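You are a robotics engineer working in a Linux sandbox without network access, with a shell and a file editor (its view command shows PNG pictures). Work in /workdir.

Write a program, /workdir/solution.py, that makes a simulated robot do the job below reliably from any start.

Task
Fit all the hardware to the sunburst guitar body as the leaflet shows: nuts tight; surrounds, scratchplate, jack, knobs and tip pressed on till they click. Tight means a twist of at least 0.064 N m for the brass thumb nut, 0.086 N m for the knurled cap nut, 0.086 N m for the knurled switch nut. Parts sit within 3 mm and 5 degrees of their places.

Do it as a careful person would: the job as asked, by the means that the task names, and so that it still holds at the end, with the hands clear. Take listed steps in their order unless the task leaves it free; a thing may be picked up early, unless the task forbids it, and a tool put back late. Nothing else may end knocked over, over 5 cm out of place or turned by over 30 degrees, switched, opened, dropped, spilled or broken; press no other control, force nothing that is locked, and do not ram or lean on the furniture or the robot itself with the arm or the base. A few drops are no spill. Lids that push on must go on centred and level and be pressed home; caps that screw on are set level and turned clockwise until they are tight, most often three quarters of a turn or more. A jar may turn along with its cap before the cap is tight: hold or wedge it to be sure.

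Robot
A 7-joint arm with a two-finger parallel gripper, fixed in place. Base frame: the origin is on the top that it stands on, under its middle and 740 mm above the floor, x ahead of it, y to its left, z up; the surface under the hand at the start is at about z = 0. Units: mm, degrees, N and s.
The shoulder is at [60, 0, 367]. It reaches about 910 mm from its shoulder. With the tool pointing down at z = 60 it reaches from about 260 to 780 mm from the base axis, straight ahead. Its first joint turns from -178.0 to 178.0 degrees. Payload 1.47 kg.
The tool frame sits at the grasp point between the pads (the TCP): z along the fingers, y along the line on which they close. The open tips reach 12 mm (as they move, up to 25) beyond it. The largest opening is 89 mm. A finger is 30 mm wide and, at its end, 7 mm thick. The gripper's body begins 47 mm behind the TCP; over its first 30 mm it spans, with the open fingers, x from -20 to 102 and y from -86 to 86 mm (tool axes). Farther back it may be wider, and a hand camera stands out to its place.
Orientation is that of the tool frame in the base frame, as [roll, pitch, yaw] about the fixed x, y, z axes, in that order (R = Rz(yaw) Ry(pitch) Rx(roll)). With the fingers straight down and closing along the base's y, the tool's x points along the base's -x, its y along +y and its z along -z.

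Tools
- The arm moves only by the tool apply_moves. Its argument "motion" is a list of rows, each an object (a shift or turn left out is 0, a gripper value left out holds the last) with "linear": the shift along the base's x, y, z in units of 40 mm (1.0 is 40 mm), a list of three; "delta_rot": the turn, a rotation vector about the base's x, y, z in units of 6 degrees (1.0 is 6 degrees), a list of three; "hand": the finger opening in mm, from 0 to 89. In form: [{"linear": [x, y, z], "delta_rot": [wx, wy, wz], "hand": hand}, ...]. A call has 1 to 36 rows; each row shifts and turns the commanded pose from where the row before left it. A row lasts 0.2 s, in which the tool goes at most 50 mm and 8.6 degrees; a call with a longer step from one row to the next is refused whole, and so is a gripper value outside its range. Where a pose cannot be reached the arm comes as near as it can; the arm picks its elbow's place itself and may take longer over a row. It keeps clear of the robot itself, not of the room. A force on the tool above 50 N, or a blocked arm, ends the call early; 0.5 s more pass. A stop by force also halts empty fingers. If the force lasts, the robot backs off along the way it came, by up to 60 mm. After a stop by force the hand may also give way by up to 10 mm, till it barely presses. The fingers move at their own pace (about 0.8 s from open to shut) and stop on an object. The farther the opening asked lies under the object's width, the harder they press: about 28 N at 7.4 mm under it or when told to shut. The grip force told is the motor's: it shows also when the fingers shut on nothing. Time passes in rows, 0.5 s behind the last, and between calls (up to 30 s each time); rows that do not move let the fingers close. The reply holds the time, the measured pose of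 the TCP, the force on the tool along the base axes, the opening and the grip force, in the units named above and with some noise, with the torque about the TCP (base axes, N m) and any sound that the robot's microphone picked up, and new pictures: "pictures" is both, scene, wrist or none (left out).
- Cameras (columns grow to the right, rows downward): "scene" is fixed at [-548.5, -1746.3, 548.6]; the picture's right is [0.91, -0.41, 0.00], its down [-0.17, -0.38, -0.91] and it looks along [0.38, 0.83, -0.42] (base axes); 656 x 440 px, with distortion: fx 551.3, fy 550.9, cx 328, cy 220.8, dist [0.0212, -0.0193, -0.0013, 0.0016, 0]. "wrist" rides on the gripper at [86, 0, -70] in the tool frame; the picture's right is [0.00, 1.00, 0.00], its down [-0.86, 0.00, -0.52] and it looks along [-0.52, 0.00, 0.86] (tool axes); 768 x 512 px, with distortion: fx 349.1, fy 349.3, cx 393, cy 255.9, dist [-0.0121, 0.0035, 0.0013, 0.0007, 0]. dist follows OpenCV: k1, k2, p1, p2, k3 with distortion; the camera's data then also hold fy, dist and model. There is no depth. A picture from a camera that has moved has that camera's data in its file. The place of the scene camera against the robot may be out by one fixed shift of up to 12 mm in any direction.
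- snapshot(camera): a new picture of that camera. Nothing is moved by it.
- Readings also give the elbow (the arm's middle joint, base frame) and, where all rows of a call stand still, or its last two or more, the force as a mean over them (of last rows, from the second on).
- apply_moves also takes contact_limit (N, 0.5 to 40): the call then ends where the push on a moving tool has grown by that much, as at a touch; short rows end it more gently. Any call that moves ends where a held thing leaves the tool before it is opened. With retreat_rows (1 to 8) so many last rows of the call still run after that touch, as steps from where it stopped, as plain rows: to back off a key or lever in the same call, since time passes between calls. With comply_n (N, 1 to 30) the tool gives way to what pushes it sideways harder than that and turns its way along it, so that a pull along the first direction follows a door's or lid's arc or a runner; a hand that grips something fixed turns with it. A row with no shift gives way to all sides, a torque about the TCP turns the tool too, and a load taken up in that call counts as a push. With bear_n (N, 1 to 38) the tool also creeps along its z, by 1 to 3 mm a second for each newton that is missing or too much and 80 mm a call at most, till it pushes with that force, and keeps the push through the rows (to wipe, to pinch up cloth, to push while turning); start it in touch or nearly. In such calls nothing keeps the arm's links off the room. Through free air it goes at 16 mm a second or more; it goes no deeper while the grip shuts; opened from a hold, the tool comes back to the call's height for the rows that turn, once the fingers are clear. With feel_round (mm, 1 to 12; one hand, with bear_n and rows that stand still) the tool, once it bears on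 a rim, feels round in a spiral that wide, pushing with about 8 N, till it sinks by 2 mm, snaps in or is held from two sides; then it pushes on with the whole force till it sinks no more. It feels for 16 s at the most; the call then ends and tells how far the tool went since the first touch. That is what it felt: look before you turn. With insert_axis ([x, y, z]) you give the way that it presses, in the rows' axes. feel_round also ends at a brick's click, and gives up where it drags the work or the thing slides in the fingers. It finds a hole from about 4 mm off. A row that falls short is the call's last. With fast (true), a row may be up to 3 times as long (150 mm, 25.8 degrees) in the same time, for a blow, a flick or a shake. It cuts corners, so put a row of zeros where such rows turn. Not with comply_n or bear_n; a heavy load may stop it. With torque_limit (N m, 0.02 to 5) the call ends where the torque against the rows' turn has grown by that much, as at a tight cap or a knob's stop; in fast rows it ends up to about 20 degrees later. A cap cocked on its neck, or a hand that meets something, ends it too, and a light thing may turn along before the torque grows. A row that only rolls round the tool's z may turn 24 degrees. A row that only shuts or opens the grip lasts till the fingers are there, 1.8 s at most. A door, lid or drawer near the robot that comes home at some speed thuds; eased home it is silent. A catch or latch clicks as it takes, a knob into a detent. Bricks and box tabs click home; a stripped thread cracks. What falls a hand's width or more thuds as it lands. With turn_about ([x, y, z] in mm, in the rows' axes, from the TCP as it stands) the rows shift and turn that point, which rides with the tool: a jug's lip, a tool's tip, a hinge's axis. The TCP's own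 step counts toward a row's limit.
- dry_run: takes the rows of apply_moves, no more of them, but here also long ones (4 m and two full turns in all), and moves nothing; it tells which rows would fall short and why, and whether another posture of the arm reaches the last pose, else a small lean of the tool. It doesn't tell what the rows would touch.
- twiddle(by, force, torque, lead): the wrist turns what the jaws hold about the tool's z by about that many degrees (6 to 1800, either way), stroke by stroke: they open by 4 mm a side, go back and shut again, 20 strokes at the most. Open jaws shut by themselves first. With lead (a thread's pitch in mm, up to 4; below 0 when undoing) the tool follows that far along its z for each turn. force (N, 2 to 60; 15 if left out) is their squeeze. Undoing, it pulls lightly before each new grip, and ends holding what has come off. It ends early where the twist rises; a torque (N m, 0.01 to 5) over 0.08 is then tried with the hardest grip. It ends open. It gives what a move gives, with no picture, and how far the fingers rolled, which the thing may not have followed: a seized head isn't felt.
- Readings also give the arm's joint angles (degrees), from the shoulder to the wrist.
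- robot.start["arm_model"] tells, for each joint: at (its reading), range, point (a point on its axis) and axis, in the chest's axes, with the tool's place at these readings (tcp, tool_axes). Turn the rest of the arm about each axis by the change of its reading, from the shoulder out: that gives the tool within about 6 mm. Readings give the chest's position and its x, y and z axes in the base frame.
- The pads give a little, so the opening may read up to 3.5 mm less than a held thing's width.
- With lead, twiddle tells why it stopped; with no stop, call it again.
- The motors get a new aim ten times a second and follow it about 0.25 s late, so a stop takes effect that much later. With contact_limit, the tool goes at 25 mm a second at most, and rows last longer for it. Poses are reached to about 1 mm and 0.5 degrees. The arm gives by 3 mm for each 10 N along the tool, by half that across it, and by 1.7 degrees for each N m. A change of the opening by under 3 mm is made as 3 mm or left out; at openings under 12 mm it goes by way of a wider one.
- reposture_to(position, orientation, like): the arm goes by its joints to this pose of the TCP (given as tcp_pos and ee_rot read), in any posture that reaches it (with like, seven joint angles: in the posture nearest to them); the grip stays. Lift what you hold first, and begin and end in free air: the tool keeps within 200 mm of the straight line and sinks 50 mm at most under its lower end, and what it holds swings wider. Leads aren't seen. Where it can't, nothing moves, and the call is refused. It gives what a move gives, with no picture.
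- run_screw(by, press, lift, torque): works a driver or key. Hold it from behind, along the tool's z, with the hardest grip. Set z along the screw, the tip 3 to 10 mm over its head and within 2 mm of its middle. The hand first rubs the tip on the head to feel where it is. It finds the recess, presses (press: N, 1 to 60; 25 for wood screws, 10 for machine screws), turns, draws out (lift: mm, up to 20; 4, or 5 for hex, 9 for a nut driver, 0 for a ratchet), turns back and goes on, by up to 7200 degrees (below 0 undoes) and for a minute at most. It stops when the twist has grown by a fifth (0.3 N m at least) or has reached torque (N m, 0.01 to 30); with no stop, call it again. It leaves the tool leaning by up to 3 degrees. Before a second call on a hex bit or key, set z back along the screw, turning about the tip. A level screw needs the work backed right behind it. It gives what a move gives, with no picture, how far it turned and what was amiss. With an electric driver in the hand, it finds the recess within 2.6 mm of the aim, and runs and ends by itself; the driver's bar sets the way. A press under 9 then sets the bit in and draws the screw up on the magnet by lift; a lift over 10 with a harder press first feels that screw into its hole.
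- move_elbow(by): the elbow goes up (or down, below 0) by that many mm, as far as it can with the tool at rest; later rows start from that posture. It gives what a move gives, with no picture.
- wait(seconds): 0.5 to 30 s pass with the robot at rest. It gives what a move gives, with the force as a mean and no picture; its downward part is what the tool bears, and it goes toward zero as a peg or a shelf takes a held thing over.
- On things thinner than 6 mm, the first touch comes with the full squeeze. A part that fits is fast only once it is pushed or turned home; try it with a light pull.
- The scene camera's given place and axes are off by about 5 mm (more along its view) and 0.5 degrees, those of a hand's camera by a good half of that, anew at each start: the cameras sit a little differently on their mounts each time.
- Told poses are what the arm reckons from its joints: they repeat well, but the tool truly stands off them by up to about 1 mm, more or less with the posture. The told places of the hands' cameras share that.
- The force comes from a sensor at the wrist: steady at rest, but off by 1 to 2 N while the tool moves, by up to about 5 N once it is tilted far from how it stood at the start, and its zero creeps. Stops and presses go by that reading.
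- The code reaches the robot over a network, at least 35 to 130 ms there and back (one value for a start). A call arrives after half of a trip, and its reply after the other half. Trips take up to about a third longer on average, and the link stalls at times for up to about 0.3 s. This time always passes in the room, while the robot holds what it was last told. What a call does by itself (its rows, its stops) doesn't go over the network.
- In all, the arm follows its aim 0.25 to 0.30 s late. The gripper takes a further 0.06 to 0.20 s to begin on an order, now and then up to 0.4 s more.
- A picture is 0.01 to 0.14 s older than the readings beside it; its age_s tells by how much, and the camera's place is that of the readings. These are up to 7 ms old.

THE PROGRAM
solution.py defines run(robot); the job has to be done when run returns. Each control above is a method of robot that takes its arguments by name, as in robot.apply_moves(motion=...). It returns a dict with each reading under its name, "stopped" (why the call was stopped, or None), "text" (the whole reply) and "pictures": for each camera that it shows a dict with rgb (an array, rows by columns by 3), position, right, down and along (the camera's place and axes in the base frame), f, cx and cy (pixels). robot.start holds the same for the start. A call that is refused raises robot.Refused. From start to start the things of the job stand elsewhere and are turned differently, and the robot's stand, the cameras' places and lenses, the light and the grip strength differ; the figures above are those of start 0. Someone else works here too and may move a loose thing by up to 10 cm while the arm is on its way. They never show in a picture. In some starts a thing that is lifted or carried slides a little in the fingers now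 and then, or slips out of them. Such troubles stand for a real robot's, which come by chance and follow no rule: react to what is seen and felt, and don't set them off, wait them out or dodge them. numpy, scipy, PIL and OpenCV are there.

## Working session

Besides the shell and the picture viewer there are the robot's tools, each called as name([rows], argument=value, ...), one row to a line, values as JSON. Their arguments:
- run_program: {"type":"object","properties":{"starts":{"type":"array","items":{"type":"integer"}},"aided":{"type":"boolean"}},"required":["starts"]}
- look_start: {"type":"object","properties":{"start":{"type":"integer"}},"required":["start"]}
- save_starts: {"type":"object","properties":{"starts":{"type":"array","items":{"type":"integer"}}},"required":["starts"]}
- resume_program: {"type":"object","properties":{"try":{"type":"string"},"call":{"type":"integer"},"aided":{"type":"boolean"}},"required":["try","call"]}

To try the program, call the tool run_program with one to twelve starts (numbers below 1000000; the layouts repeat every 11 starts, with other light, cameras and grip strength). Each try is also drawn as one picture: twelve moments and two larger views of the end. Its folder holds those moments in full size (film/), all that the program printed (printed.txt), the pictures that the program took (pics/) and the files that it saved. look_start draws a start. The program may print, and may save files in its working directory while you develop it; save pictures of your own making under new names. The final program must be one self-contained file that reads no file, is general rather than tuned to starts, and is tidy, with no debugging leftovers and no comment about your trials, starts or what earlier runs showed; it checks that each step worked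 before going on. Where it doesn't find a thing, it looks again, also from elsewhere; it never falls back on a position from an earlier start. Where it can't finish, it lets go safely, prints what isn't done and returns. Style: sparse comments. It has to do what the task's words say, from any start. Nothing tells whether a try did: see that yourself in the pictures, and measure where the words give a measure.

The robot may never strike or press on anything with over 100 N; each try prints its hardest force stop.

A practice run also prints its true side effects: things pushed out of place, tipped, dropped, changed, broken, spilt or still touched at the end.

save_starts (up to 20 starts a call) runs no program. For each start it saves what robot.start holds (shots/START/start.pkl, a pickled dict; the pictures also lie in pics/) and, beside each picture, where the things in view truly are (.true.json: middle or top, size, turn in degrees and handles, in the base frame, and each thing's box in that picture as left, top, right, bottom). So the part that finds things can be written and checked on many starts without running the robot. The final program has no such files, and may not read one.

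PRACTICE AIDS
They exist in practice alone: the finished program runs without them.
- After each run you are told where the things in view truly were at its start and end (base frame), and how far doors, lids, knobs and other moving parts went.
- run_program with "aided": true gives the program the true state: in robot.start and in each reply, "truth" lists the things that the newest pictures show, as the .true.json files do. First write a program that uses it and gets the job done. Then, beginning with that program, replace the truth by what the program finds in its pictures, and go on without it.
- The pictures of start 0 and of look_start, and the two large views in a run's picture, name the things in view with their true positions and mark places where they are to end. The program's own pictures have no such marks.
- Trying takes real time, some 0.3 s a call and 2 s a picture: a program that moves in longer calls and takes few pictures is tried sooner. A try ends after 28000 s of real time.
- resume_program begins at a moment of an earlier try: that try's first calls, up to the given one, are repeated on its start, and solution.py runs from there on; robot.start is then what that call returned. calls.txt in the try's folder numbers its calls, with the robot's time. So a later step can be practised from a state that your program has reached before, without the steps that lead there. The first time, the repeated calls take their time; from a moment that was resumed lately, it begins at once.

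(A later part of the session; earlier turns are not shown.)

```bash
cd /workdir; cat src/d_search.py; cat dev/hooks.py; cat dev/x10.py dev/x14.py dev/x15.py
```

```text
# ---------------------------------------------------------------- finding the loose parts

SURE = 9.  # the merit of a part that was seen from close by or laid down


class Part:
    def __init__(self, kind, pose, shape=None):
        self.kind, self.shape, self.pose = kind, shape or kind.shape, pose
        self.score = self.merit = 0.

    @property
    def centre(self):
        return self.pose(self.shape.centre)

    @property
    def skin(self):
        return self.pose(self.shape.skin)

    @property
    def foot(self):
        return self.pose(self.shape.points)[:, 2].min()


def nearest_views(views, point, count=4):
    seeing = [view for view in views if view.clearance(view.project(point)) > 8 * view.scale(point)]
    return sorted(seeing, key=lambda view: norm(view.pose.p - point))[:count]


def cues(points, views, white):
    """For each cue, the share of the points' looks that show it. White is the bench's own colour."""
    found = [np.zeros((0, 4))]
    for view, chosen in zip(views, points):
        pixels = view.project(chosen)
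        pixels = pixels[view.clearance(pixels) > 2]
        if len(pixels):
            colour = view.sample(pixels[None], view.rgb)[0] + 5.
            red, green, blue = np.log(colour / white).T
            found.append(np.c_[blue - green < -0.33, blue - green > 0.45, red - green > 0.19, colour[:, 1] < 0.45 * view.grey])
    found = np.vstack(found)
    return dict(zip(('warm', 'blue', 'red', 'dark'), found.sum(0) / max(len(found), 1)))


def off_colour(part, views, white, fallen=()):
    """How far the part's colours are from those of its kind. Metal that has fallen may mirror anything."""
    shape, kind, points = part.shape, part.kind.upright, []
    for view in views:
        way = unit(part.pose.local(view.pose.p) - shape.flesh)
        facing = shape.holds(shape.flesh - 2 * way) | shape.holds(shape.flesh - way)
        facing &= ~shape.holds(shape.flesh[:, None] + way[:, None] * shape.MARCH[:, None]).any(1)
        points.append(part.pose(shape.flesh[facing]))
    shares = cues(points, views, white)
    off = sum(max(low - shares[cue], shares[cue] - high, 0) for cue, (low, high) in kind.tints.items())
    on_its_rim = kind.two_faced and 45 < part.pose.tilt < 135
    return min(off, 0.08) if (kind.mirrors or on_its_rim) and kind in fallen else off


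def overlap(a, b):
    """The larger share of either thing that lies within the other."""
    if norm(a.centre - b.centre) > a.shape.radius + b.shape.radius or not len(b.shape.bulk):
        return 0.
    return max(p.shape.covers(p.pose.local(q.pose(q.shape.bulk))).mean() for p, q in ((a, b), (b, a)))


class Relief:
    """The pictures' edges laid over each other on level planes, where a true edge lines up at its own height."""
    CELL, RISE, BORDER = 1.5, 2.5, 42

    def __init__(self, views, frame, x_range, y_range, tallest, supports=9):
        self.supports, layers = supports, supports + math.ceil(tallest / self.RISE)
        pad = vec(-1, 1) * self.BORDER * self.CELL
        self.frame, self.corner = frame, vec(x_range[0] + pad[0], y_range[0] + pad[0], 0)
        knots = plane(frame, x_range + pad + 1.5 * self.CELL, y_range + pad + 1.5 * self.CELL, 0, 4 * self.CELL)
        size = 4 * np.array(knots.shape[:2])
        self.open = np.ones(size - 2 * self.BORDER, np.uint8)
        self.answers = np.zeros((8, layers, *size), np.uint8)

        def spread(values):
            return cv2.resize(values.astype(np.float32), None, fx=4, fy=4)

        patches = []
        for view in views:
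            nearness = (200 / np.maximum(np.linalg.norm(knots - view.pose.p, axis=2), 170)) ** 4
            rows, columns = np.nonzero((nearness > 0.04) & (view.clearance(view.project(knots)) > 0))
            if len(rows) > 15:
                a, b, c, d = rows.min(), rows.max() + 1, columns.min(), columns.max() + 1
                patches.append((view, knots[a:b, c:d], spread(nearness[a:b, c:d]), np.s_[4 * a:4 * b, 4 * c:4 * d]))
        for k in range(layers):
            field, total = np.zeros(size, np.complex64), np.full(size, 1e-3, np.float32)
            for view, points, weight, window in patches:
                pixels = spread(view.project(points + Z * self.RISE * k))
                sheet = view.sample(pixels)
                dx, dy = (cv2.Sobel(sheet, -1, i, 1 - i, scale=1 / 8) for i in (1, 0))
                xx, yy, xy = (cv2.transform(a * b, np.ones((1, 3), np.float32)) for a, b in ((dx, dx), (dy, dy), (dx, dy)))
                clear = weight * (view.sample(pixels, view.margin) > 4)
                field[window] += (yy - xx - 2j * xy) * (clear / (xx + yy + 9 ** 2))
                total[window] += clear
            field /= total
            for way in range(8):
                self.answers[way, k] = np.clip((field * np.complex64(np.exp(-2j * math.pi * way / 8))).real, 0, 1) * 255

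    def cells(self, points):
        return np.round((points - self.corner) / [self.CELL, self.CELL, self.RISE]).astype(int)

    def erase(self, thing):
        """Takes out the edges that a known thing accounts for."""
        i, j, k = self.cells(self.frame.local(thing.pose(thing.shape.points))).T
        for answer in self.answers:
            for a, b, c in zip(np.maximum(k - 1, 0), j - 1, i - 1):
                answer[a:a + 3, b:b + 3, c:c + 3] = 0

    def bar(self, outline, outside=False):
        corners = self.cells(self.frame.local(outline))[:, :2] - self.BORDER
        self.open &= cv2.fillPoly(np.zeros_like(self.open), [corners.astype(np.int32)], 1) == outside

    def blots(self, cloud, count):
        """The round patches that are richest in edges, away from the known points."""
        clear, inner = np.ones(self.answers.shape[2:], np.uint8), np.s_[self.BORDER:-self.BORDER]
        i, j, _ = np.clip(self.cells(self.frame.local(cloud)), 0, (clear.shape[1] - 1, clear.shape[0] - 1, 0)).T
        clear[j, i] = 0
        busy = cv2.GaussianBlur(self.answers[:, :self.supports].max((0, 1)) ** 2. * cv2.erode(clear, np.ones((7, 7))), (0, 0), 5)
        xx, yy, xy = (cv2.Sobel(busy, -1, *orders) for orders in ((2, 0), (0, 2), (1, 1)))
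        bulge = (-xx - yy - np.hypot(xx - yy, 2 * xy))[inner, inner] * self.open
        rows, columns = np.nonzero((bulge == cv2.dilate(bulge, np.ones((11, 11)))) & (bulge > 0))
        return [self.frame(self.corner + vec(columns[n] + self.BORDER, rows[n] + self.BORDER, 0) * self.CELL)
                for n in np.argsort(-bulge[rows, columns])[:count]]

    def respond(self, shape, R):
        """How well the shape, so turned, matches at each place and support; also where its origin then lies."""
        eyes = [R.T @ turn(Z, side) @ vec(130, 0, 300) for side in (45, 135, 225, 315)]
        points, tangents = (np.vstack(arrays) @ R.T for arrays in zip(*[shape.edges(eye) for eye in eyes]))
        origin = -(R @ shape.centre * [1, 1, 0] + Z * (shape.points @ R.T)[:, 2].min())
        chosen = np.random.default_rng(0).permutation(np.nonzero(np.abs(tangents[:, 2]) < 0.6)[0])[:50 + int(shape.radius)]
        cells = np.round((points[chosen] + origin) / [self.CELL, self.CELL, self.RISE]).astype(int) + [self.BORDER, self.BORDER, 0]
        ways = np.round(np.arctan2(tangents[chosen, 1], tangents[chosen, 0]) * 8 / math.pi).astype(int) % 8
        rows, columns = self.open.shape
        total = np.zeros((self.supports, rows, columns), np.uint16)
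        for (i, j, k), way in zip(cells, ways):
            total += self.answers[way][k:k + self.supports, j:j + rows, i:i + columns]
        return total, len(ways) * 255, origin

    def propose(self, shape, turns, count):
        """The best places of the shape, in any of these turns."""
        found = []
        for R in turns:
            total, full, origin = self.respond(shape, R)
            best = total.max(0) * self.open
            rows, columns = np.nonzero((best == cv2.dilate(best, np.ones((5, 5)))) & (best > 0.15 * full))
            for n in np.argsort(-best[rows, columns].astype(int))[:count]:
                j, i = rows[n], columns[n]
                spot = self.frame(self.corner + vec(i + self.BORDER, j + self.BORDER, 0) * self.CELL + Z * self.RISE * total[:, j, i].argmax())
                found.append((best[j, i] / full, spot, Pose(spot + self.frame.R @ origin, self.frame.R @ R)))
        kept = []
        for guess in sorted(found, key=lambda guess: -guess[0]):
            if len(kept) < count and all(norm((guess[1] - other[1])[:2]) > 4 for other in kept):
                kept.append(guess)
        return [guess[2] for guess in kept]


def turns(kind, tilt):
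    if kind.period:
        return [turn(Z, yaw) for yaw in range(0, kind.period, 5)]
    return [turn(Z, side) @ turn(Y, tilt) for side in range(0, 360, 360 if tilt % 180 == 0 else 15 if 45 < tilt < 135 else 45)]


def refine(part, views, loose, spans=(5, 4, 3, 2, 2), others=()):
    """Fits the part to the pictures; unless it is loose it keeps its tilt."""
    if part.kind.period:
        spins = np.eye(3) if loose else [Z]
    else:
        spins = part.pose.R.T[:2] if loose else np.zeros((0, 3))
    free = np.vstack([np.eye(6)[:3], np.c_[np.zeros((len(spins), 3)), spins]])
    part.pose, part.score = fit(part.shape, part.pose, views, spans, free, others, (0.05,) * 3 + (0.02,) * 3)
    return part


def polish(part, views, fallen=False):
    """Fits a part afresh from many starts. It counts as level unless a tilt fits clearly better; a long one only after a fall."""
    kind, centre = part.kind, part.centre
    if kind.period:
        R, sight = turn(Z, part.pose.yaw), unit(np.mean([view.pose.p for view in views], 0) - centre)
        length = R[:, kind.long_axis]
        slopes = [(heading(length) + side, tilt) for side in range(0, 360, 90) for tilt in (12, 27)] + [(heading(part.pose.axis), part.pose.tilt)]
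        ways = [(R, step * sign, False) for step in (4 * R @ X, 5 * R @ Y, 9 * length, 4 * sight) for sign in (1, -1)]
        ways += [(R @ turn(Z, spin), 0, False) for spin in range(0, kind.period, 180)]
        ways += [(turn(turn(Z, side) @ Y, tilt) @ R, 0, True) for side, tilt in slopes if fallen]
    else:
        slopes = [(heading(part.pose.axis), part.pose.tilt)]
        for tilt in kind.slants(fallen):
            slopes += [(0, tilt)] if tilt % 180 == 0 else itertools.product(range(0, 360, 30 if 45 < tilt < 135 else 60), (tilt - 8, tilt + 7))
        ways = [(turn(Z, side) @ turn(Y, tilt), 0, 1 < tilt < 179) for side, tilt in slopes]
    guesses = []
    for loose, count in ((False, 3), (True, 6)):
        starts = [Part(kind, Pose(centre + step - R @ part.shape.centre, R)) for R, step, free in ways if free == loose]
        starts = sorted((refine(start, views, loose, (8, 6, 4)) for start in starts), key=lambda guess: -guess.score)
        guesses += [(refine(guess, views, loose, (4, 3, 2, 2)), loose) for guess in starts[:count]]
    best = max(guesses, key=lambda guess: guess[0].score * (guess[0].foot > -2.5 or 0.7)
               * (7 < guess[0].pose.tilt < 173 if guess[1] else 1.12))[0]
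    if not kind.period:
        best.pose.R = turn(Z, heading(best.pose.axis)) @ turn(Y, best.pose.tilt)
    return best


def recognise(part, views):
    """Fits a long part that has fallen in every way that it may lie."""
    kind, way, guesses = part.kind.upright, heading(part.pose.R[:, part.kind.long_axis]), []
    for form in [kind] + kind.toppled:
        R = part.pose.R if form is part.kind else turn(Z, way - 90 * form.long_axis)
        guesses.append(polish(Part(form, Pose(part.centre - R @ form.shape.centre, R)), views, True))
    return max(guesses, key=lambda guess: guess.score * (1.1 if guess.pose.tilt < 1 else 1))


def tell_faces(part, views):
    """A box-like part fits the pictures either way up; the marks on its top tell which is right."""
    kind, R = part.kind.upright, part.pose.R
    overturned = kind.toppled[-1]

    def marked(guess):
        if guess.kind is overturned:
            return 0.55 if kind.shape is BRIDGE else 0.2
        pose = guess.pose @ guess.shape.pose if guess.kind.righting else guess.pose
        return fit(kind.marks, pose, views, (3, 2, 2), np.eye(6)[:3], [(guess.shape, guess.pose)], (3,) * 6)[1]

    if part.kind not in (kind, overturned) and part.kind.righting != BY_THE_ENDS:
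        return part
    forms = ((kind, R), (overturned, R)) if part.kind in (kind, overturned) else ((part.kind, R), (part.kind, R @ turn(Z, 180)))
    return max((refine(Part(form, Pose(part.centre - R @ form.shape.centre, R)), views, part.pose.tilt > 1) for form, R in forms), key=marked)


def orient(battery, views, white):
    """Turns the battery's pose end for end if the end that should be orange is the bluer one."""
    ends = (battery.pose(level(inside(box(8, 16, x), 2), battery.shape.high[2])) for x in (14.5, -17.5))
    front, back = (cues([end] * len(views), views, white)['blue'] for end in ends)
    if front > back:
        battery.pose = battery.pose @ flat(2 * battery.shape.centre[0], 0, 0, 180)
        refine(battery, views, False, (3, 2, 2))


def appraise(part, views, white, fallen):
    """A part's merit grows with the share and the length of its edges that are found, in the right colours."""
    length = np.mean([view.outline(part.shape, part.pose)[3].sum() for view in views] or [0]) * part.shape.spacing
    doubt = 0.2 + off_colour(part, views, white, fallen) + vec(1, 0.35, 0.1, 0, 0)[len(views)] * (part.kind.upright in fallen)
    part.merit = (part.score - doubt) * length ** 0.3 - 0.15 * np.clip(-2 - part.foot, 0, 5)


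def scan(relief, views, white, wanted, fallen, known, floor, sunk):
    """Finds the wanted kinds, the plainest first. No part lies within another, nor above the floor without a bearer."""
    wanted, found = list(wanted), []

    def free(part, most):
        return all(overlap(part, other) < most for other in known + found) and not (floor and sunk(part))

    def borne(part):
        return part.foot < floor + 6 or any(other.shape.covers(other.pose.local(part.skin - Z * depth)).any()
                                            for other in known + found if other.shape in (TRAY, SCRATCHPLATE) for depth in (1.5, 4))

    for thing in known:
        relief.erase(thing)
    for least in (1.3, 0.7, 0.15):
        guesses = []
        for kind in [form for kind in dict.fromkeys(wanted) for form in [kind] + kind.toppled * (kind in fallen)]:
            tumbled = kind.upright in fallen
            for tilt in kind.slants(tumbled):
                likely = (Part(kind, pose) for pose in relief.propose(kind.shape, turns(kind, tilt), 50))
                likely = (part for part in likely if free(part, 0.35)
                          and off_colour(part, nearest_views(views, part.centre), white, fallen) < 0.25)
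                for part in itertools.islice(likely, 4 * wanted.count(kind.upright) + 4):
                    near = nearest_views(views, part.centre)
                    appraise(refine(part, near, tilt % 180 != 0 or (kind.period and tumbled)), near, white, fallen)
                    part.merit -= 0.08 * (tilt != 0) + 0.4 * (tilt > 45 and kind.mirrors and not tumbled)
                    guesses.append(part)
        for part in sorted(guesses, key=lambda part: -part.merit):
            if part.merit > least + 0.7 * (not borne(part)) and part.kind.upright in wanted and free(part, 0.2):
                wanted.remove(part.kind.upright)
                found.append(part)
                relief.erase(part)
    return found

# ---- development hooks
import pickle, time, traceback, sys, os, functools
np.set_printoptions(suppress=True, precision=1, linewidth=190)
LOG = []; TAG = ['']; JOB = [None]; CALLS = [0]
_out = open('out.txt', 'w'); _raw = open('raw.txt', 'w')
def say(*a):
    print(*a, file=_out, flush=True); print('##', *a, file=_raw, flush=True)
_look = Arm.look
def look(self):
    v = _look(self); j = JOB[0]
    pic = dict(self.reply['pictures']['wrist'])
    LOG.append(dict(tag=TAG[0], pic=pic, width=self.width, q=self.joints, p=self.pose.p, R=self.pose.R, truth=self.reply.get('truth'), mount=self.mount.copy(), time=self.reply['time'],
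                    body=j and j.body and (j.body.p, j.body.R), held=j and j.held and (j.held.kind.name, j.held.pose.p, j.held.pose.R), n=j and len(j.fitted)))
    v.index = len(LOG) - 1
    pic['rgb'] = cv2.imencode('.png', pic['rgb'])[1]
    return v
Arm.look = look
def save(): pickle.dump(LOG, open('log.pkl', 'wb'))
class Spy:
    def __init__(s, r): s.r, s.start, s.Refused = r, r.start, r.Refused
    def __getattr__(s, n):
        f = getattr(s.r, n)
        def g(**k):
            CALLS[0] += n != 'dry_run'
            try: r = f(**k)
            except s.Refused as e: print(CALLS[0], n, 'REFUSED', e, file=_raw); raise
            m = k.get('motion', []); o = {a: b for a, b in k.items() if a not in ('motion', 'like', 'orientation', 'position')}
            d = sum((np.array(x.get('linear', [0, 0, 0])) * 40 for x in m), np.zeros(3))
            t = ' ; '.join(l for l in r['text'].split('\n') if not re.match(r'(time|tcp_pos|ee_rot|wrist_force|moment|width|grasp_force|joint angles|elbow|chest|mean force|truth|picture|New pic|joints allow)', l))
            t = t.replace('the force on the tool changed by as much as was asked', 'CONTACT'); t = re.sub('; the commanded pose [^;]*|stops so far[^;]*;?', '', t)
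            if 'tcp_pos' in r:
                b = JOB[0] and JOB[0].body; p = b.local(r['tcp_pos']) if b else vec(*r['tcp_pos'])
                print(CALLS[0], f"t{r['time']:.0f}", n[:5], len(m), d if d.any() else '', m[0].get('hand', '') if m else '', o or '', '->', p, vec(*r['ee_rot']), 'F', vec(*r['wrist_force']), 'Mz', r['moment'][2], 'w', r['width'], t[:300], np.round(r['joint angles']).astype(int), file=_raw, flush=True)
            else: print(CALLS[0], n, t[:200], file=_raw, flush=True)
            return r
        return g
def state(j):
    P = lambda p: p and (p.p, p.R)
    return dict(mount=j.arm.mount, frame=P(j.frame), body=P(j.body), tray=j.tray and P(j.tray.pose), white=j.white, n=len(j.fitted), extra={k: v for k, v in vars(j).items() if isinstance(v, (int, float))},
                loose=[(p.kind.name, P(p.pose), p.merit, p.score) for p in j.loose], time=j.arm.reply['time'])
def restore(j, s):
    j.arm.mount = s['mount']; j.settle(Pose(*s['frame']).shifted(Z * TOP)); j.body = Pose(*s['body']); j.white = s['white']; vars(j).update(s['extra'])
    j.tray = Part(None, Pose(*s['tray']), TRAY); j.fitted = SEATS[:s['n']]
    for n, p, m, sc in s['loose']:
        j.loose.append(Part(KINDS[n], Pose(*p))); j.loose[-1].merit, j.loose[-1].score = m, sc
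CK = []
def checkpoint(j):
    CK.append(state(j)); pickle.dump(CK, open('ck.pkl', 'wb')); say(f'CK n={len(j.fitted)} t={CK[-1]["time"]} call={CALLS[0]} real={time.time() - T0:.0f} cpu={time.process_time():.0f}')
def resume(j, robot):
    import glob
    for f in sorted(glob.glob('/workdir/runs/*/ck.pkl'))[::-1]:
        for s in pickle.load(open(f, 'rb')):
            if abs(s['time'] - robot.start['time']) < 0.06: restore(j, s); say('resumed', f, s['n']); return True
    raise RuntimeError('no checkpoint at %s' % robot.start['time'])
TN={'brass thumb nut':'thumb nut','knurled cap nut':'cap nut','knurled switch nut':'switch nut','black switch washer':'washer','gold volume knob':'gold knob','black tone knob':'black knob','amber switch tip':'tip','round jack cup':'jack','guitar bridge':'bridge','guitar tailpiece':'tailpiece','nickel humbucker':'nickel pickup','black humbucker':'black pickup','cream pickup surround':'surround','blue block battery':'battery','cream scratchplate':'scratchplate'}
def tr(j, kind, c):
    T = [t for t in (LOG[-1]['truth'] or []) if TN.get(t['name']) == kind.name] if LOG else []
    if not T: return ''
    t = min(T, key=lambda t: norm(vec(*t['centre']) - c))
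    return f"[true-est {(vec(*t['centre']) - c) @ j.body.R} t{t.get('tilt')}]"
def spy(cls, name, after):
    f = getattr(cls, name)
    @functools.wraps(f)
    def g(j, *a, **k):
        old = TAG[0]; TAG[0] = name
        try: r = f(j, *a, **k)
        except (Setback, GiveUp) as e:
            if not hasattr(e, 'said'): e.said = 1; say(f'  !! {name} t{j.arm.reply["time"]:.0f} v{len(LOG)-1}:', e)
            raise
        finally: TAG[0] = old
        m = after(j, r, *a, **k)
        if m: say(f'  {name}', m)
        return r
    setattr(cls, name, g)
spy(Scout, 'inspect', lambda j, r, p, *a: f'v{len(LOG)-1} {p.kind.name} ' + (f'{"" if r.kind is r.kind.upright else "ROLL%d" % r.kind.upright.toppled.index(r.kind)} {j.frame.local(r.centre)} t{r.pose.tilt:.0f} s{r.score:.2f} {tr(j, r.kind, r.centre)}' if r else 'GONE'))
spy(Scout, 'take_stock', lambda j, r, *a: f'{len(j.loose)} missing {[k.name for k in j.missing()]}')
spy(Scout, 'look_about', lambda j, r, p, h: f'v{len(LOG)-1} {j.frame.local(p)} missing {[k.name for k in j.missing()]}')
spy(Scout, 'spot_guitar', lambda j, r: f'{j.frame.local(j.body.p)} {wrap(j.body.yaw - j.frame.yaw):.1f}')
spy(Handler, 'take', lambda j, r, p, g, w: f'{p.kind.name} lean {facing(w.goal.R)[1]:.0f}>{g.lean:.0f} roll {wrap(facing(w.goal.R)[0]-azimuth(w.goal.p)):.0f} bite {g.bite:.1f} w{j.arm.width} miss {j.held.pose.p - g.tool.inv().p}')
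spy(Handler, 'lay', lambda j, r, l: f'{j.frame.local(j.loose[-1].centre)} t{j.loose[-1].pose.tilt:.0f}')
spy(Fitter, 'aim', lambda j, r, s, sp: f'v{len(LOG)-1} held {j.held.pose.p} t{(j.arm.pose @ j.held.pose).tilt:.1f} s{j.held.score:.2f} {tr(j, s.kind, j.arm.pose(j.held.centre))} body {j.frame.local(j.body.p)[:2]} {wrap(j.body.yaw - j.frame.yaw):.2f} s{j.sighted:.2f}')
spy(Fitter, 'insert', lambda j, r, s, w: f'off {(j.arm.pose.p - r.p) @ j.body.R} F{j.arm.force} clicks {j.arm.clicks}')
spy(Fitter, 'screw', lambda j, r, s, h: f'{r} off {(j.arm.pose.p - h.p) @ j.body.R}')
spy(Fitter, 'press', lambda j, r, s, *a: f'clicks {j.arm.clicks} stages {STAGES}')
STAGES = []
_touch = Arm.touch
def touch(a, g, f=4., st=2.):
    r = _touch(a, g, f, st)
    if TAG[0] != 'press': STAGES.clear()
    else: STAGES.append((round(float(f)), round(float(a.pose.p[2] - TOP - reach(a.width)), 1), a.clicks))
    return r
Arm.touch = touch
spy(Fitter, 'regrip', lambda j, r, s, w, h, z: f'{z:.1f}')
spy(Fitter, 'gap', lambda j, r, s, *a: f'v{len(LOG)-1} {r and round(r, 1)} {tr(j, s.kind, (j.body @ s.place)(s.kind.shape.centre))}')
spy(Job, 'drag', lambda j, r, d: f'{d:.0f} {r} dragged {j.dragged:.1f}')
spy(Job, 'make_room', lambda *a: '')
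spy(Fitter, 'mount', lambda *a: '')
spy(Fitter, 'start_thread', lambda j, r: f'{r}')
spy(Handler, 'leave', lambda *a: '')
def guarded(f):
    def run(robot):
        t = time.time()
        if 'arm_model' not in robot.start:
            robot.start['arm_model'] = pickle.load(open('/workdir/shots/0/start.pkl', 'rb'))['arm_model']
        try: f(Spy(robot))
        except Exception: say(traceback.format_exc()); print('CRASH', traceback.format_exc()[-200:])
        say('real time', round(time.time() - t)); save()
    return run

_fit_next = Job.fit_next
def fit_next(j):
    say('==', SEATS[len(j.fitted)].kind.name); _fit_next(j); checkpoint(j)
Job.fit_next = fit_next
_look2 = Arm.look
MAXT = [4000]; T0 = time.time()
def look2(a):
    if a.reply['time'] > MAXT[0]: raise RuntimeError('dev time limit')
    return _look2(a)
Arm.look = look2
_init = Job.__init__
def init(j, arm): _init(j, arm); JOB[0] = j
Job.__init__ = init
_work = Job.work
def work(j):
    if j.arm.robot.start['time'] > 5:
        resume(j, j.arm.robot); j.find_guitar = lambda: 0; j.take_stock = lambda *a: vars(j).pop('take_stock')
    _work(j)
Job.work = work
_stock = Scout.take_stock
def stock(j, *a):
    _stock(j, *a)
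    if not CK and not j.fitted: checkpoint(j)
Scout.take_stock = stock
_print = print

spy(Bench, 'untwist', lambda j, r: f'{j.arm.joints}')
START = int(re.search(r'start(\d+)', os.getcwd()).group(1))
spy(Fitter, 'rediscover', lambda j, r, s: r and f'{r[0]:.1f}')
spy(Fitter, 'reject', lambda j, r, *a: 'stays')
spy(Handler, 'nudge', lambda j, r, p: f'{p.kind.name} {j.nudges} at {j.frame.local(p.centre)}')
spy(Scout, 'add_missing', lambda j, r: ' '.join(f'{p.kind.name}{j.frame.local(p.centre).round()}m{p.merit:.1f}' for p in j.loose if p.kind.upright in j.fallen and p.merit != SURE))
run = guarded(run)
import random
RNG = random.Random(START)
def inject(j):
    a = j.arm; left = {}; busy = [0]
    def wrap_call(f):
        def g(*p, **k):
            r = f(*p, **k); n = len(j.fitted)
            if j.held and r and not busy[0] and n < len(SEATS) and j.held.kind is SEATS[n].kind and a.pose.p[2] > 70 and a.width > j.held.kind.band.width - 5:
                left.setdefault(n, RNG.randint(1, 6)); left[n] -= 1
                if left[n] == 0:
                    busy[0] = 1; here = a.pose; w = j.held.kind.band.width; d = turn(Z, RNG.uniform(0, 360)) @ X
                    there = Pose(here.p + d * RNG.uniform(5, 30) + Z * 10, turn(turn(Z, RNG.uniform(0, 360)) @ X, RNG.uniform(10, 32)) @ here.R)
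                    if j.hand_gap(there, w + 20, j.bulk()) < 15 or j.leeway(a.joints, [there]) < 0: there = here.shifted(Z * 4)
                    rows = a.rows(here, [there]); rows[-1]['hand'] = min(w + 20, 89)
                    a.read(a.robot.apply_moves(motion=rows + [{}])); a.hand(w - 8); a.move(here); a.stalls += 1
                    say('  INJECTED drop', j.held.kind.name, j.frame.local(here.p), a.width); busy[0] = 0
                    return False
            return r
        return g
    a.jump, a.move = wrap_call(a.jump), wrap_call(a.move)
    j.find_guitar(); j.take_stock()
    while len(j.fitted) < len(SEATS):
        try: j.persist(j.fit_next)
        except GiveUp as e:
            say('  !! SKIP', e); j.let_go(); j.fitted.append(SEATS[len(j.fitted)])
if START in (47, 53): Job.work = inject; SEATS[:] = SEATS[:10]; MAXT[0] = 3700
elif START in (49, 52): Job.work = inject; SEATS[:] = [SEATS[2]] + SEATS[10:]; MAXT[0] = 3700
run = guarded(run)
import random
RNG = random.Random(START)
def dropper(j):
    a = j.arm; j.left = None
    def drop():
        j.left = None; here = a.pose; w = j.held.kind.band.width; d = turn(Z, RNG.uniform(0, 360)) @ X
        there = Pose(here.p + d * RNG.uniform(5, 30) + Z * 10, turn(turn(Z, RNG.uniform(0, 360)) @ X, RNG.uniform(10, 32)) @ here.R)
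        if j.hand_gap(there, w + 20, j.bulk()) < 15 or j.leeway(a.joints, [there]) < 0: there = here.shifted(Z * 4)
        rows = a.rows(here, [there]); rows[-1]['hand'] = min(w + 20, 89)
        a.read(a.robot.apply_moves(motion=rows + [{}])); a.hand(w - 8); a.move(here); a.stalls += 1
        say('  INJECTED drop', j.held.kind.name, j.frame.local(here.p), a.width)
    jump = a.jump
    def g(*p):
        r = jump(*p)
        if j.left and j.held and r:
            j.left -= 1
            if j.left == 0: drop(); return False
        return r
    a.jump = g
    return drop
FORCE = [0]
_plan, _shift = Planner.plan_shift, Handler.shift
def plan_shift(j, part, makeshift=False):
    return None if part.kind.upright in j.fallen and FORCE[0] > makeshift else _plan(j, part, makeshift)
def shift(j, *parts):
    forced = FORCE[0] * (parts[0].kind.upright in j.fallen)
    if forced: say('  FORCED', ('', 'pinch', 'push')[forced]); parts = parts[:1]
    try: return _shift(j, *parts)
    finally:
        if forced: FORCE[0] = 0
Planner.plan_shift, Handler.shift = plan_shift, shift
def drill(j):
    drop = dropper(j); j.find_guitar(); j.take_stock()
    for name in NAMES:
        if time.time() - T0 > 2300: break
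        seats = [s for s in SEATS if s.kind.name == name] + [Seat(name, xy, 25, 0) for xy in ((45, 0), (120, 0), (120, 40), (-140, 0))]
        seat = next((s for s in seats if j.way_to_bare_seat(s, j.body)), None); todo = [1]; FORCE[:] = [RNG.choice((0, 0, 1, 1, 2))]
        if not seat: continue
        def step():
            say('==', name, f't{j.arm.reply["time"]:.0f} real {time.time() - T0:.0f}')
            if time.time() - T0 > 2800: raise GiveUp('time')
            way = j.fetch(seat); j.arm.look()
            say('  GOT', name, tr(j, seat.kind, j.arm.pose(j.held.centre)))
            if todo:
                todo.pop(); j.left = RNG.randint(1, 6); j.go(way); drop(); j.check_grip()
            j.lay(0)
        try: j.persist(step); say('  OK', name)
        except GiveUp as e: say('  !! SKIP', name, e); j.let_go()
def flips(j):
    j.find_guitar(); j.take_stock()
    while len(j.fitted) < len(SEATS) and time.time() - T0 < 2300:
        kind = SEATS[len(j.fitted)].kind
        if kind.name != 'washer':
            def spoil():
                part = j.locate(kind); j.sought = kind
                if part.pose.tilt > 1: j.shift(part); part = j.locate(kind)
                j.fallen.append(kind); part.pose = part.pose @ Pose(2 * kind.shape.centre, turn(Y, 180)); say('  SPOIL', kind.name)
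            j.persist(spoil)
        try: j.persist(j.fit_next)
        except GiveUp as e: say('  !! SKIP', e); j.let_go(); j.fitted.append(SEATS[len(j.fitted)])
ALL = ['jack', 'scratchplate', 'bridge', 'cap nut', 'black pickup', 'gold knob', 'tailpiece', 'scratchplate', 'surround', 'thumb nut', 'tip', 'nickel pickup', 'bridge', 'battery', 'scratchplate', 'black knob', 'cap nut', 'surround', 'switch nut', 'thumb nut', 'washer', 'tailpiece']
k = 2 * (START % 11); NAMES = ALL[k:] + ALL[:k]
if START == 63: Job.work = flips; SEATS[:] = [SEATS[0], SEATS[1]]
else: Job.work = drill
run = guarded(run)
```

```bash
cd /workdir; grep -n -B8 'no room for' runs/037_start65/out.txt | cut -c1-170 | head -30; grep -n -B8 'no room for' runs/037_start70/out.txt | cut -c1-170 | head -30; cat /tmp/t8.py; sed -n 1,60p dev/lib.py | cut -c1-220
```

```text
58-  INJECTED drop tailpiece [201.8  24.8 155.4] 10.3
59-  spot_guitar [ 0.1  0.  45. ] 0.1
60-  add_missing tailpiece[243.  19.   6.]m3.3
61-  look_about v104 [201.   25.2   0. ] missing []
62-== tailpiece t796 real 1497
63-  inspect v107 tailpiece  [242.5  19.    6.5] t0 s0.59 [true-est [-0.1 -1.   0.5] t0]
64-  take tailpiece lean 0>0 roll 0 bite 8.5 w18.0 miss [-0.1  0.  -0.1]
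65-  GOT tailpiece [true-est [-0.3 -1.2  0.1] t0]
66:  !! lay t840 v109: there is no room for the tailpiece
67:  !! SKIP tailpiece there is no room for the tailpiece
68:  !! lay t840 v109: there is no room for the tailpiece
72-  add_missing surround[-286.   78.    4.]m3.5 thumb nut[ 437. -158.   10.]m1.1 nickel pickup[-297.   78.   21.]m0.5
73-  inspect v131 nickel pickup GONE
74-  add_missing surround[-286.   78.    4.]m3.5 thumb nut[ 437. -158.   10.]m1.1
75-  add_missing surround[ 469. -330.    4.]m4.3 surround[-286.   78.    4.]m3.9 thumb nut[509.  90.   3.]m2.1 nickel pickup[-315.  171.   13.]m2.0 tip[450. 150.   9.]m1.
76-  take_stock 20 missing []
77-  inspect v158 nickel pickup  [-315.1  170.6   12.7] t0 s0.43 [true-est [ 0.1 -0.4  0.3] t0]
78-  take nickel pickup lean 0>0 roll -62 bite 6.5 w38.1 miss [0.1 0.  0. ]
79-  GOT nickel pickup [true-est [0.6 0.2 0.1] t0]
80:  !! lay t1190 v160: there is no room for the nickel pickup
81:  !! SKIP nickel pickup there is no room for the nickel pickup
82:  !! lay t1190 v160: there is no room for the nickel pickup
exec(open('/workdir/dev/lib.py').read())
print(PLATE_PEGS)
L=rl('036',57); j=ck_bench('036',57,0); j.arm.hand=lambda w:0; K=KINDS['scratchplate']
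j.loose=[p for p in j.loose if p.kind.name not in('scratchplate','battery','bridge','nickel pickup')]; j.fallen=[K]
V=[vw(L[i]) for i in range(151,155)]
t=time.time(); F=j.search(V,[K],j.frame(vec(407.6,49.3,0)),130); print(time.time()-t)
for p in F:
    print(p.kind.righting,j.frame.local(p.centre),p.score,p.merit)
    q=recognise(p,V); print(q.kind.righting,j.frame.local(q.centre),q.score,q.pose.tilt)
    j.ground(q); j.loose.append(q); j.sought=K
    t=time.time(); r=j.plan_shift(q); print(time.time()-t)
    g,w=r; tool=g.on(q); print('lean',facing(tool.R),g.lean,g.bite,g.opening,'corner',tool(box_corners(finger_boxes(4)))[:,2].min())
    w2=j.way_to_spot(q,Part(g.kind,g.tool.inv()),g.lean); P=w2.goal@g.tool.inv(); print(j.frame.local(w2.goal.p),P.tilt, Part(q.kind,P).foot)
for s,i0,name,c in ((61,77,'tailpiece',(205,2,12)),(61,227,'tip',(261,-70,6))):
    L=rl('036',s); j=ck_bench('036',s,0); j.arm.hand=lambda w:0; K=KINDS[name]
    V=[vw(L[i]) for i in range(i0,i0+5)]; calls=[V[:3],V[3:]]; j.look_round=lambda *a:calls.pop(0)
    c=j.frame(vec(*c)); p=Part(K,Pose(c-K.shape.centre)); j.loose=[o for o in j.loose if o.kind is not K and o.kind.name!='gold knob']+[p]; j.fallen=[K]
    q=j.inspect(p); print(name,q.score,j.frame.local(q.centre))
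    for mk in (False,True):
        t=time.time(); r=j.plan_shift(q,mk); print(mk,'%.1fs'%(time.time()-t),r and (j.frame.local(r[0].on(q).p),r[0].opening,r[0].bite,r[0].cost))
    j.go=lambda w:print('go',j.frame.local(w.goal.p),wrap(facing(w.goal.R)[0]-j.frame.yaw)); j.descend=lambda *a:0; j.arm.touch=lambda p,f:print('push',j.frame.R.T@(p.p-j.arm.pose.p)); j.arm.lift=lambda z:0
    t=time.time(); j.nudge(q); print('%.1fs'%(time.time()-t))
import glob, pickle, json, time, os
_src = ''.join(open(f).read() for f in sorted(glob.glob('/workdir/src/*.py')))
_src=_src.replace('self.spacing, solids = spacing, list(solids)','self.solids=solids; self.spacing, solids = spacing, list(solids); self._h=hollows; self._l=list(lines)+([(cone[1],circle(cone[3]))] if cone else [])')
open('/workdir/dev/_all.py','w').write(_src)
exec(compile(_src, '/workdir/dev/_all.py', 'exec'))
def load(path, mount=np.zeros(6)):
    L = pickle.load(open(path, 'rb'))
    return L, [View(l['pic'], l.get('width', 88.8), mount) for l in L]
def vw(l):
    pic=dict(l['pic'])
    if pic['rgb'].ndim<3: pic['rgb']=cv2.imdecode(pic['rgb'],1)
    v=View(pic,l['width'],l['mount']); v.l=l; v.arm=Pose(l['p'],l['R']); v.body=l.get('body') and Pose(*l['body']); return v
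def rlog(r): return pickle.load(open(glob.glob(f'/workdir/runs/{r}*/log.pkl')[0],'rb'))
def crop(view, centre, half_mm, size=300, items=(), label=''):
    uv = view.project(centre); k = size / 2 / (half_mm * view.scale(centre))
    M = np.array([[k, 0, size / 2 - k * uv[0]], [0, k, size / 2 - k * uv[1]]])
    im = cv2.warpAffine(view.rgb[:, :, ::-1].copy(), M, (size, size), flags=cv2.INTER_CUBIC)
    for it in items:
        _, px, _, _ = view.outline(it[0], it[1])
        for p in px @ M[:, :2].T + M[:, 2]:
            cv2.circle(im, (int(p[0] * 16), int(p[1] * 16)), 12, it[2] if len(it) > 2 else (0, 255, 0), -1, cv2.LINE_AA, 4)
    if label: cv2.putText(im, label, (3, 14), 0, .45, (0, 255, 255), 1, cv2.LINE_AA)
    return im
def sheet(ims, cols, name='t'):
    ims = list(ims)
    while len(ims) % cols: ims.append(ims[0] * 0)
    cv2.imwrite(f'/workdir/pics/{name}.jpg', np.vstack([np.hstack(ims[i:i + cols]) for i in range(0, len(ims), cols)]), [1, 90])
np.set_printoptions(suppress=True, precision=2, linewidth=170)
def loadG(path):
    L, V = load(path); m, p, R = L[0]['G']
    for v in V: v.calibrate(m)
    return L, V, Pose(p, R)
def mosaic(V, G, ur, vr, z, cell, grid=100):
    P = plane(G, ur, vr, z - TOP, cell); best = np.zeros(P.shape[:2]); im = np.zeros(P.shape, 'u1')
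    for v in V:
        px = v.project(P); d = v.pose.p - P; w = np.minimum(v.clearance(px) / 10, 1) * (d[..., 2] / np.linalg.norm(d, axis=-1)) ** 2 / d[..., 2]
        m = w > best; im[m] = v.sample(px, v.rgb)[m]; best[m] = w[m]
    im = im[::-1, :, ::-1].copy()
    for u in range(math.ceil(ur[0] / grid) * grid, ur[1], grid):
        for w in range(math.ceil(vr[0] / grid) * grid, vr[1], grid):
            c = (int((u - ur[0]) / cell), int((vr[1] - w) / cell)); cv2.circle(im, c, 1, (0, 255, 0), -1)
            if w < vr[0] + grid: cv2.putText(im, str(u), c, 0, .4, (0, 255, 0))
            if u < ur[0] + grid: cv2.putText(im, str(w), c, 0, .4, (0, 255, 0))
    return im
exec(open('/workdir/dev/common.py').read())
def rims(shape, pose, views, span=3):
    "per rim: outward offset and height offset suggested by the pictures"
    hol = [(z, o) for z0, z1, o in shape._h for z in (z0, z1)]
    for kind, z, o in [('s', z, o) for z0, z1, o in shape.solids for z in (z0, z1)] + [('h',) + h for h in hol] + [('l',) + l for l in shape._l]:
        p, t = resample(o, 1.); p = np.c_[p, np.full(len(p), z)]; n = np.c_[t[:, 1], -t[:, 0], 0 * t[:, 0]]; t = np.c_[t, 0 * t[:, 0]]
        A, b, w = [], [], []
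        for v in views:
            way = unit(pose.local(v.pose.p) - p); seen = ~shape.holds(p[:, None] + way[:, None] * shape.MARCH[:, None]).any(1)
            px = v.project(pose(p)); seen &= v.clearance(px) > 2
            if seen.sum() < 3: continue
            nn = unit(v.project(pose(p + .1 * t)) - px)[:, ::-1] * [1, -1]
            off, wo = v.match(px[seen], nn[seen], span)
            A.append(np.c_[((v.project(pose(p + n)) - px) * nn).sum(1), ((v.project(pose(p + Z)) - px) * nn).sum(1)][seen]); b.append(off); w.append(wo)
        if not A: continue
        A, b, w = np.vstack(A), np.concatenate(b), np.concatenate(w); x = np.zeros(2)
```

```bash
cd /workdir; cat src/f_bench.py
```

```text
# ---------------------------------------------------------------- the bench
# Its frame is that of the guitar as first found, lowered to the bench top.

def easel(x0, x1):
    x, t = np.meshgrid(np.linspace(x0, x1, 45), np.linspace(0, 1, 35))
    face = np.stack([x, 155 + 193 * t, 268 * t], -1)
    return np.vstack([face.reshape(-1, 3)] + [face[::2, i] * [1, 1, k] for i in (0, -1) for k in (0.1, 0.3, 0.5, 0.7, 0.85)])


def lead(u, bulge):
    """Points on a cable that lies in an arc between two plugs."""
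    a = np.linspace(-1, 1, 70) * 2 * math.atan(bulge / 80)
    radius = 80 / math.sin(a[-1])
    line = np.c_[u - radius * (np.cos(a) - math.cos(a[-1])), radius * np.sin(a) - 78, 4 + 7 * (a / a[-1]) ** 4]
    return np.vstack([line + step for step in (-3 * X, 3 * X, 2 * Z)])


def hollowed(skin):
    for outline in CAVITIES:
        skin = np.vstack([skin[~within(skin, outline)], prism(0, -16, outline, 3), level(resample(outline, 2)[0], -8)])
    return skin


STAND = np.vstack(STAND_BLOCKS)
BACK_WALL, LEFT_WALL, FRONT_EDGE, EASEL = 356., -520., -430., easel(-211, 226)
MAT, LEAFLET, CARTONS = box(412, 312, 14, -1), box(440, 212, 7, 255), box(240, 125, 562, 298)
PLUGS, LEADS, LANE = [box(150, 34, 604, v) for v in (-159, 3)], box(200, 196, 585, -78), box(200, 280, -290)
FURNITURE = np.vstack([EASEL, easel(690, 1100), prism(0, 45, CARTONS, 8), prism(0, 60, box(300, 330, 875, -10), 15)]
                      + [prism(0, 22, outline, 5) for outline in PLUGS]
                      + [lead(545.5 + 47 * n, bulge) for n, bulge in enumerate((56, 51, 45, 46))])
MAT_SKIN, BODY_SKIN = prism(0, 3, MAT, 3), hollowed(prism(3 - TOP, 0, BODY, 3))
TRAY_PLACE = flat(369.4, -48.5, 0)


def mast_gap(links):
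    return np.linalg.norm(links[:, :2] - MAST, axis=1).min() - 95


def ring(side, radius, z):
    return flat(*SHOULDER[:2], 0, np.clip(side, -110, 95)) @ Pose((radius, 0, z), pointing(0))


class Bench:
    """What is known to be where, and how the arm gets about among it."""

    def __init__(self, arm):
        self.arm, self.fixed, self.easel = arm, STAND, STAND[:0]
        self.frame = self.body = self.tray = self.held = self.lost = None
        self.loose, self.fitted, self.fallen, self.trail, self.dead_ends = [], [], [], [], []

    def settle(self, body):
        self.body, self.frame = body, flat(*body.p[:2], 0, body.yaw)
        self.fixed, self.easel = np.vstack([STAND, self.frame(FURNITURE)]), self.frame(EASEL)

    def mounted(self):
        """What stands on the guitar, in its frame."""
        return FIXTURES + [(seat.kind.shape, seat.place) for seat in self.fitted]

    def things(self, without=None):
        return [thing for thing in self.loose + [self.tray] if thing and thing is not without]

    def cloud(self, point, radius, without=None, body=None):
        """Points on everything near that point."""
        body = body or self.body
        cloud = np.vstack([self.fixed, self.frame(MAT_SKIN), body(BODY_SKIN)] + [thing.skin for thing in self.things(without)]
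                          + [body(pose(shape.skin)) for shape, pose in self.mounted()])
        return cloud[np.linalg.norm((cloud - point)[:, :2], axis=1) < radius]

    def bulk(self):
        """Points on the big things, the guitar counted with its hardware."""
        if self.body is None:
            return self.fixed
        return np.vstack([self.fixed, self.body(BODY_SKIN[::7] + [0, 0, 30])])

    def sunk(self, part):
        """Whether the part would lie within the guitar's wood."""
        points = self.body.local(part.pose(part.shape.bulk))
        floor = -16 * sum(within(points, outline) for outline in CAVITIES)
        return (within(points, BODY) & (points[:, 2] < floor - 4)).mean() > 0.08

    def check_grip(self):
        if self.held and self.arm.width < self.held.kind.band.width - 5:
            self.lose()
            raise Setback('the part has left the fingers')

    def lose(self):
        self.fallen.append(self.held.kind.upright)
        self.lost, self.held = self.arm.pose(self.held.centre), None

    @contextlib.contextmanager
    def holding(self, part):
        """Plans as if the hand held this part."""
        held, self.held = self.held, part
        try:
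            yield
        finally:
            self.held = held

    def wall_gap(self, points):
        if self.frame is None:
            return 99.
        u, v, _ = self.frame.local(points).T
        return min(u.min() - LEFT_WALL, BACK_WALL - v.max())

    def hand_gaps(self, pose, width, *clouds):
        """How far the hand, with what it holds, stays off the bench top, its bounds and each cloud."""
        boxes = np.vstack([hand_boxes(width), finger_boxes(width)])
        corners, brink = pose(box_corners(boxes)), 99.
        if self.held:
            skin = self.held.skin
            corners, brink = np.vstack([corners, pose(skin[::5])]), self.frame.local(pose.p)[1] - FRONT_EDGE - 45
            skin[:, 1] = np.abs(skin[:, 1])
            boxes = np.vstack([boxes, [[skin.min(0), skin.max(0)]]])
        near = [cloud[np.linalg.norm(cloud - pose([0, 0, -110]), axis=1) < 240] for cloud in clouds]
        return vec(corners[:, 2].min(), min(self.wall_gap(corners), brink), *[box_gap(pose.local(cloud), boxes) for cloud in near])

    def hand_gap(self, pose, width, cloud, floor=30.):
        return (self.hand_gaps(pose, width, cloud) - (floor, 0, 0)).min()

    def easel_gap(self, pose, width):
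        """The hand's gap to the leaflet's easel and to the walls."""
        return self.hand_gaps(pose, width, self.easel)[1:].min()

    def arm_gap(self, links):
        if np.unwrap(np.arctan2(*(links[:, :2] - MAST).T[::-1])).min() < math.radians(-160):
            return -99.
        gap = min(mast_gap(links), np.linalg.norm(links[-4:] - SHOULDER, axis=1).min() - 120, links[4:, 2].min() - 100)
        if self.frame is not None:
            _, v, z = self.frame.local(links).T
            gap = min(gap, self.wall_gap(links) - 60, np.maximum(z - 268, 0.58 * z - 0.81 * (v - 155)).min() - 60)
        return gap

    def leeway(self, joints, poses, most_bend=176):
        """The arm's least gap as it goes from these joint angles through the poses."""
        arm, gap = self.arm, 99
        for pose in poses:
            before, joints = joints, arm.solve(pose, joints)
            if joints is None or joints[3] > most_bend:
                return -99
            gap = min(gap, self.arm_gap(arm.links(joints)[1]), 70 - np.abs(joints - before).max())
        return gap

    def stance(self, *poses):
        """Joint angles for the first pose, from which the arm stays clear on its way through the others."""
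        best, most = None, -12.
        for swing in (0, 40, -40, 100, 140, -100, -140, 200):
            first, gap = self.arm.posture(poses[0], swing), -99
            if first is not None and all(np.abs(first - end).max() >= 12 for end in self.dead_ends):
                gap = self.leeway(first, poses, 176 if best is not None or not swing else 165)
            if gap > most + 5:
                best, most = first, gap
            if most > 10 or (best is None and swing == -40 and gap == -99 and azimuth(poses[0].p) < 100):
                break
        return best

    def swing_check(self):
        """A test of whether the arm keeps off everything while its joints run evenly from one posture to another.

        A gap may be as small as at either end; that to the light easel has to grow with the way gone.
        """
        arm, cloud = self.arm, self.bulk()

        @functools.cache
        def stage(joints):
            pose, links = arm.links(vec(*joints))
            return pose.p, vec(*self.hand_gaps(pose, arm.width, cloud, self.easel), self.arm_gap(links))

        def clear(start, end):
            ends, count = [stage(tuple(start)), stage(tuple(end))], 2 + int(np.abs(end - start).max() / 5)
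            (a, _), (b, _) = ends
            for n in sorted(range(1, count), key=lambda n: (-(n & -n), n)):
                point, gaps = stage(tuple(start + (end - start) * n / count))
                least = np.minimum(*[there - 4 + vec(0, 0, 0, 0.2, 0) * norm(point - p) for p, there in ends])
                if (norm(np.cross(point - a, unit(b - a + 1e-3))) > 170 or point[2] < min(a[2], b[2]) - 35
                        or (gaps < np.minimum((55, 25, 25, 55, 0), least)).any()):
                    return False
            return True

        return clear

    def waypoints(self, *ends):
        """Stops in free air between two (joints, pose): drawn back from either, and on rings round the robot."""
        arm, stops = self.arm, []
        here, there = (azimuth(pose.p) for _, pose in ends)
        for joints, pose in ends:
            side, frame = azimuth(pose.p), self.frame or Pose()
            aside = frame.R @ (np.sign(frame.local(pose.p)[0]) * 60, -30, 40) if side < 100 else turn(Z, side - 50) @ (100, 0, 40)
            for step in (70 * Z, 160 * Z, 130 * unit(ring(side, 390, 300).p - pose.p), frame.R @ (0, -110, 70), aside):
                stops.append((arm.solve(pose.shifted(step), joints), pose.shifted(step)))
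            if abs(joints[2]) > 30:
                for pose in (ring(near, 460, 190) for near in min(side, 95) + vec(0, -40, 40)):
                    stops += [(arm.posture(pose, swing * np.sign(joints[2])), pose) for swing in (0, 100)]
        for pose in (ring(side, 390, z) for side in (here, (here + there) / 2, there) for z in (220, 380) + (140,) * bool(self.held)):
            stops.append((arm.posture(pose), pose))
        cloud = self.bulk()
        return [(joints, pose) for joints, pose in stops if joints is not None and joints[3] < 176
                and self.hand_gap(pose, arm.width, cloud) > 25 and self.arm_gap(arm.links(joints)[1]) > -12]

    def route(self, goal, joints, refused):
        """The shortest clear chain of (joints, pose) from here to the goal, without the refused legs; or None."""
        clear, stops = self.swing_check(), [(joints, goal), (self.arm.joints, self.arm.pose)]

        def length(a, b):
            return np.abs(stops[a][0] - stops[b][0]).max() + (60 + 0.3 * stops[a][1].p[2] * bool(self.held)) * (a != b)

        queue, reached = [(0., 0., (1, 0))], {0}
        while queue:
            _, gone, chain = heapq.heappop(queue)
            start, end = stops[chain[0]][0], stops[chain[1]][0]
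            if chain[0] not in reached and not any(np.abs(leg - (start, end)).max() < 6 for leg in refused) and clear(start, end):
                if chain[0] == 1:
                    return [stops[n] for n in chain[1:]]
                reached.add(chain[0])
            elif len(stops) == 2:
                stops += self.waypoints(*stops[::-1])
                chain, gone = (0,), 0.
                if len(stops) == 2:
                    break
            else:
                continue
            for n in set(range(len(stops))) - reached:
                far = gone + length(n, chain[0])
                heapq.heappush(queue, (far + length(n, 1), far, (n,) + chain))
        return None

    def cross(self, joints, pose):
        """Runs the joints evenly to a stop. With a part in the fingers it goes in short steps, which keep it slow."""
        arm, start, stalls = self.arm, self.arm.joints, self.arm.stalls
        if not self.held:
            return arm.jump(joints, pose)
        count = 1 + int(max(norm(pose.p - arm.pose.p) / 70, np.abs(joints - start).max() / 22))
        steps = [(step, arm.links(step)[0]) for step in np.linspace(start, joints, count + 1)[1:-1]] + [(joints, pose)]
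        for step in steps:
            went = arm.jump(*step) or (arm.stalls == stalls and self.leeway(arm.joints, step[1:]) > -12
                                       and arm.move(step[1], stride=5, contact_limit=15))
            self.check_grip()
            if not went:
                return False
        return True

    def follow(self, goal, joints):
        """Takes the best route to the goal that the arm accepts."""
        arm, refused, stalls = self.arm, [], self.arm.stalls
        while len(refused) < 6 and arm.stalls == stalls:
            stops = self.route(goal, joints, refused)
            if not stops:
                break
            for stop in stops:
                here = arm.joints, arm.pose
                if not self.cross(*stop):
                    refused.append(vec(here[0], stop[0]))
                    break
                self.trail = self.trail[-12:] + [here]
            else:
                return True
        return False

    def retrace(self, cramped):
        """Goes back the way that the arm came, for as long as its posture is cramped."""
        arm = self.arm
        while self.trail and cramped():
            joints, pose = self.trail.pop()
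            if self.hand_gap(pose, arm.width, self.bulk()) > 15 and self.swing_check()(arm.joints, joints):
                self.cross(joints, pose)

    def twisted(self):
        return abs(self.arm.joints[2]) > 40 or abs(self.arm.joints[4]) > 80

    def untwist(self):
        """Gets out of a twisted posture: the way it came or, failing that, straight into the open."""
        arm = self.arm
        self.retrace(self.twisted)
        if self.twisted() and mast_gap(arm.links(arm.joints)[1]) > 30:
            open_air = ring(azimuth(arm.pose.p), 420, 320)
            poses = Pose((*arm.pose.p[:2], 320), arm.pose.R), Pose(open_air.p, arm.pose.R), open_air
            if all(self.easel_gap(pose, arm.width) > 25 for pose in poses):
                arm.move(*poses, stride=5, contact_limit=15)

    def travel(self, goal, joints=None):
        """Goes through free air to the goal; tells whether it got there."""
        arm = self.arm
        joints = self.stance(goal) if joints is None else joints
        if joints is None:
            return False
        self.retrace(lambda: mast_gap(arm.links(arm.joints)[1]) < 30)
        if self.follow(goal, joints):
            return True
        if self.twisted():
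            self.untwist()
            return self.follow(goal, joints)
        return False

    def in_sight(self, eye, target):
        cloud, way = self.fixed, unit(eye - target)
        along = (cloud - target) @ way
        between = (along > 15) & (along < norm(eye - target))
        return not (np.linalg.norm(cloud[between] - target - along[between, None] * way, axis=1) < 14).any()

    def look_at(self, target, distance, wishes, unlike=()):
        """A picture of the target from the first of the wished (roll, slant) pairs that the arm can take."""
        cloud = self.bulk()
        for roll, slant in wishes:
            pose = viewpoint(target, distance, azimuth(target) + roll, slant)
            eye = pose(View.NOMINAL.p)
            if (all(angle(eye - target, view.pose.p - target) > 22 for view in unlike) and self.easel_gap(pose, self.arm.width) > 35
                    and self.hand_gap(pose, self.arm.width, cloud) > 20 and self.in_sight(eye, target) and self.travel(pose)):
                return self.arm.look()
        return None

    def look_round(self, target, distance, rolls, slant=30):
        """Pictures of the target from several sides, as near to these as the arm can get."""
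        views = []
        for roll in rolls:
            wishes = sorted(itertools.product(range(-165, 166, 15), range(10, 61, 10)),
                            key=lambda wish: abs(wrap(wish[0] - roll)) + 2 * abs(wish[1] - slant))
            view = self.look_at(target, distance, wishes, views) or self.look_at(target, distance + 90, wishes, views)
            views += [view] * bool(view)
        return views
```

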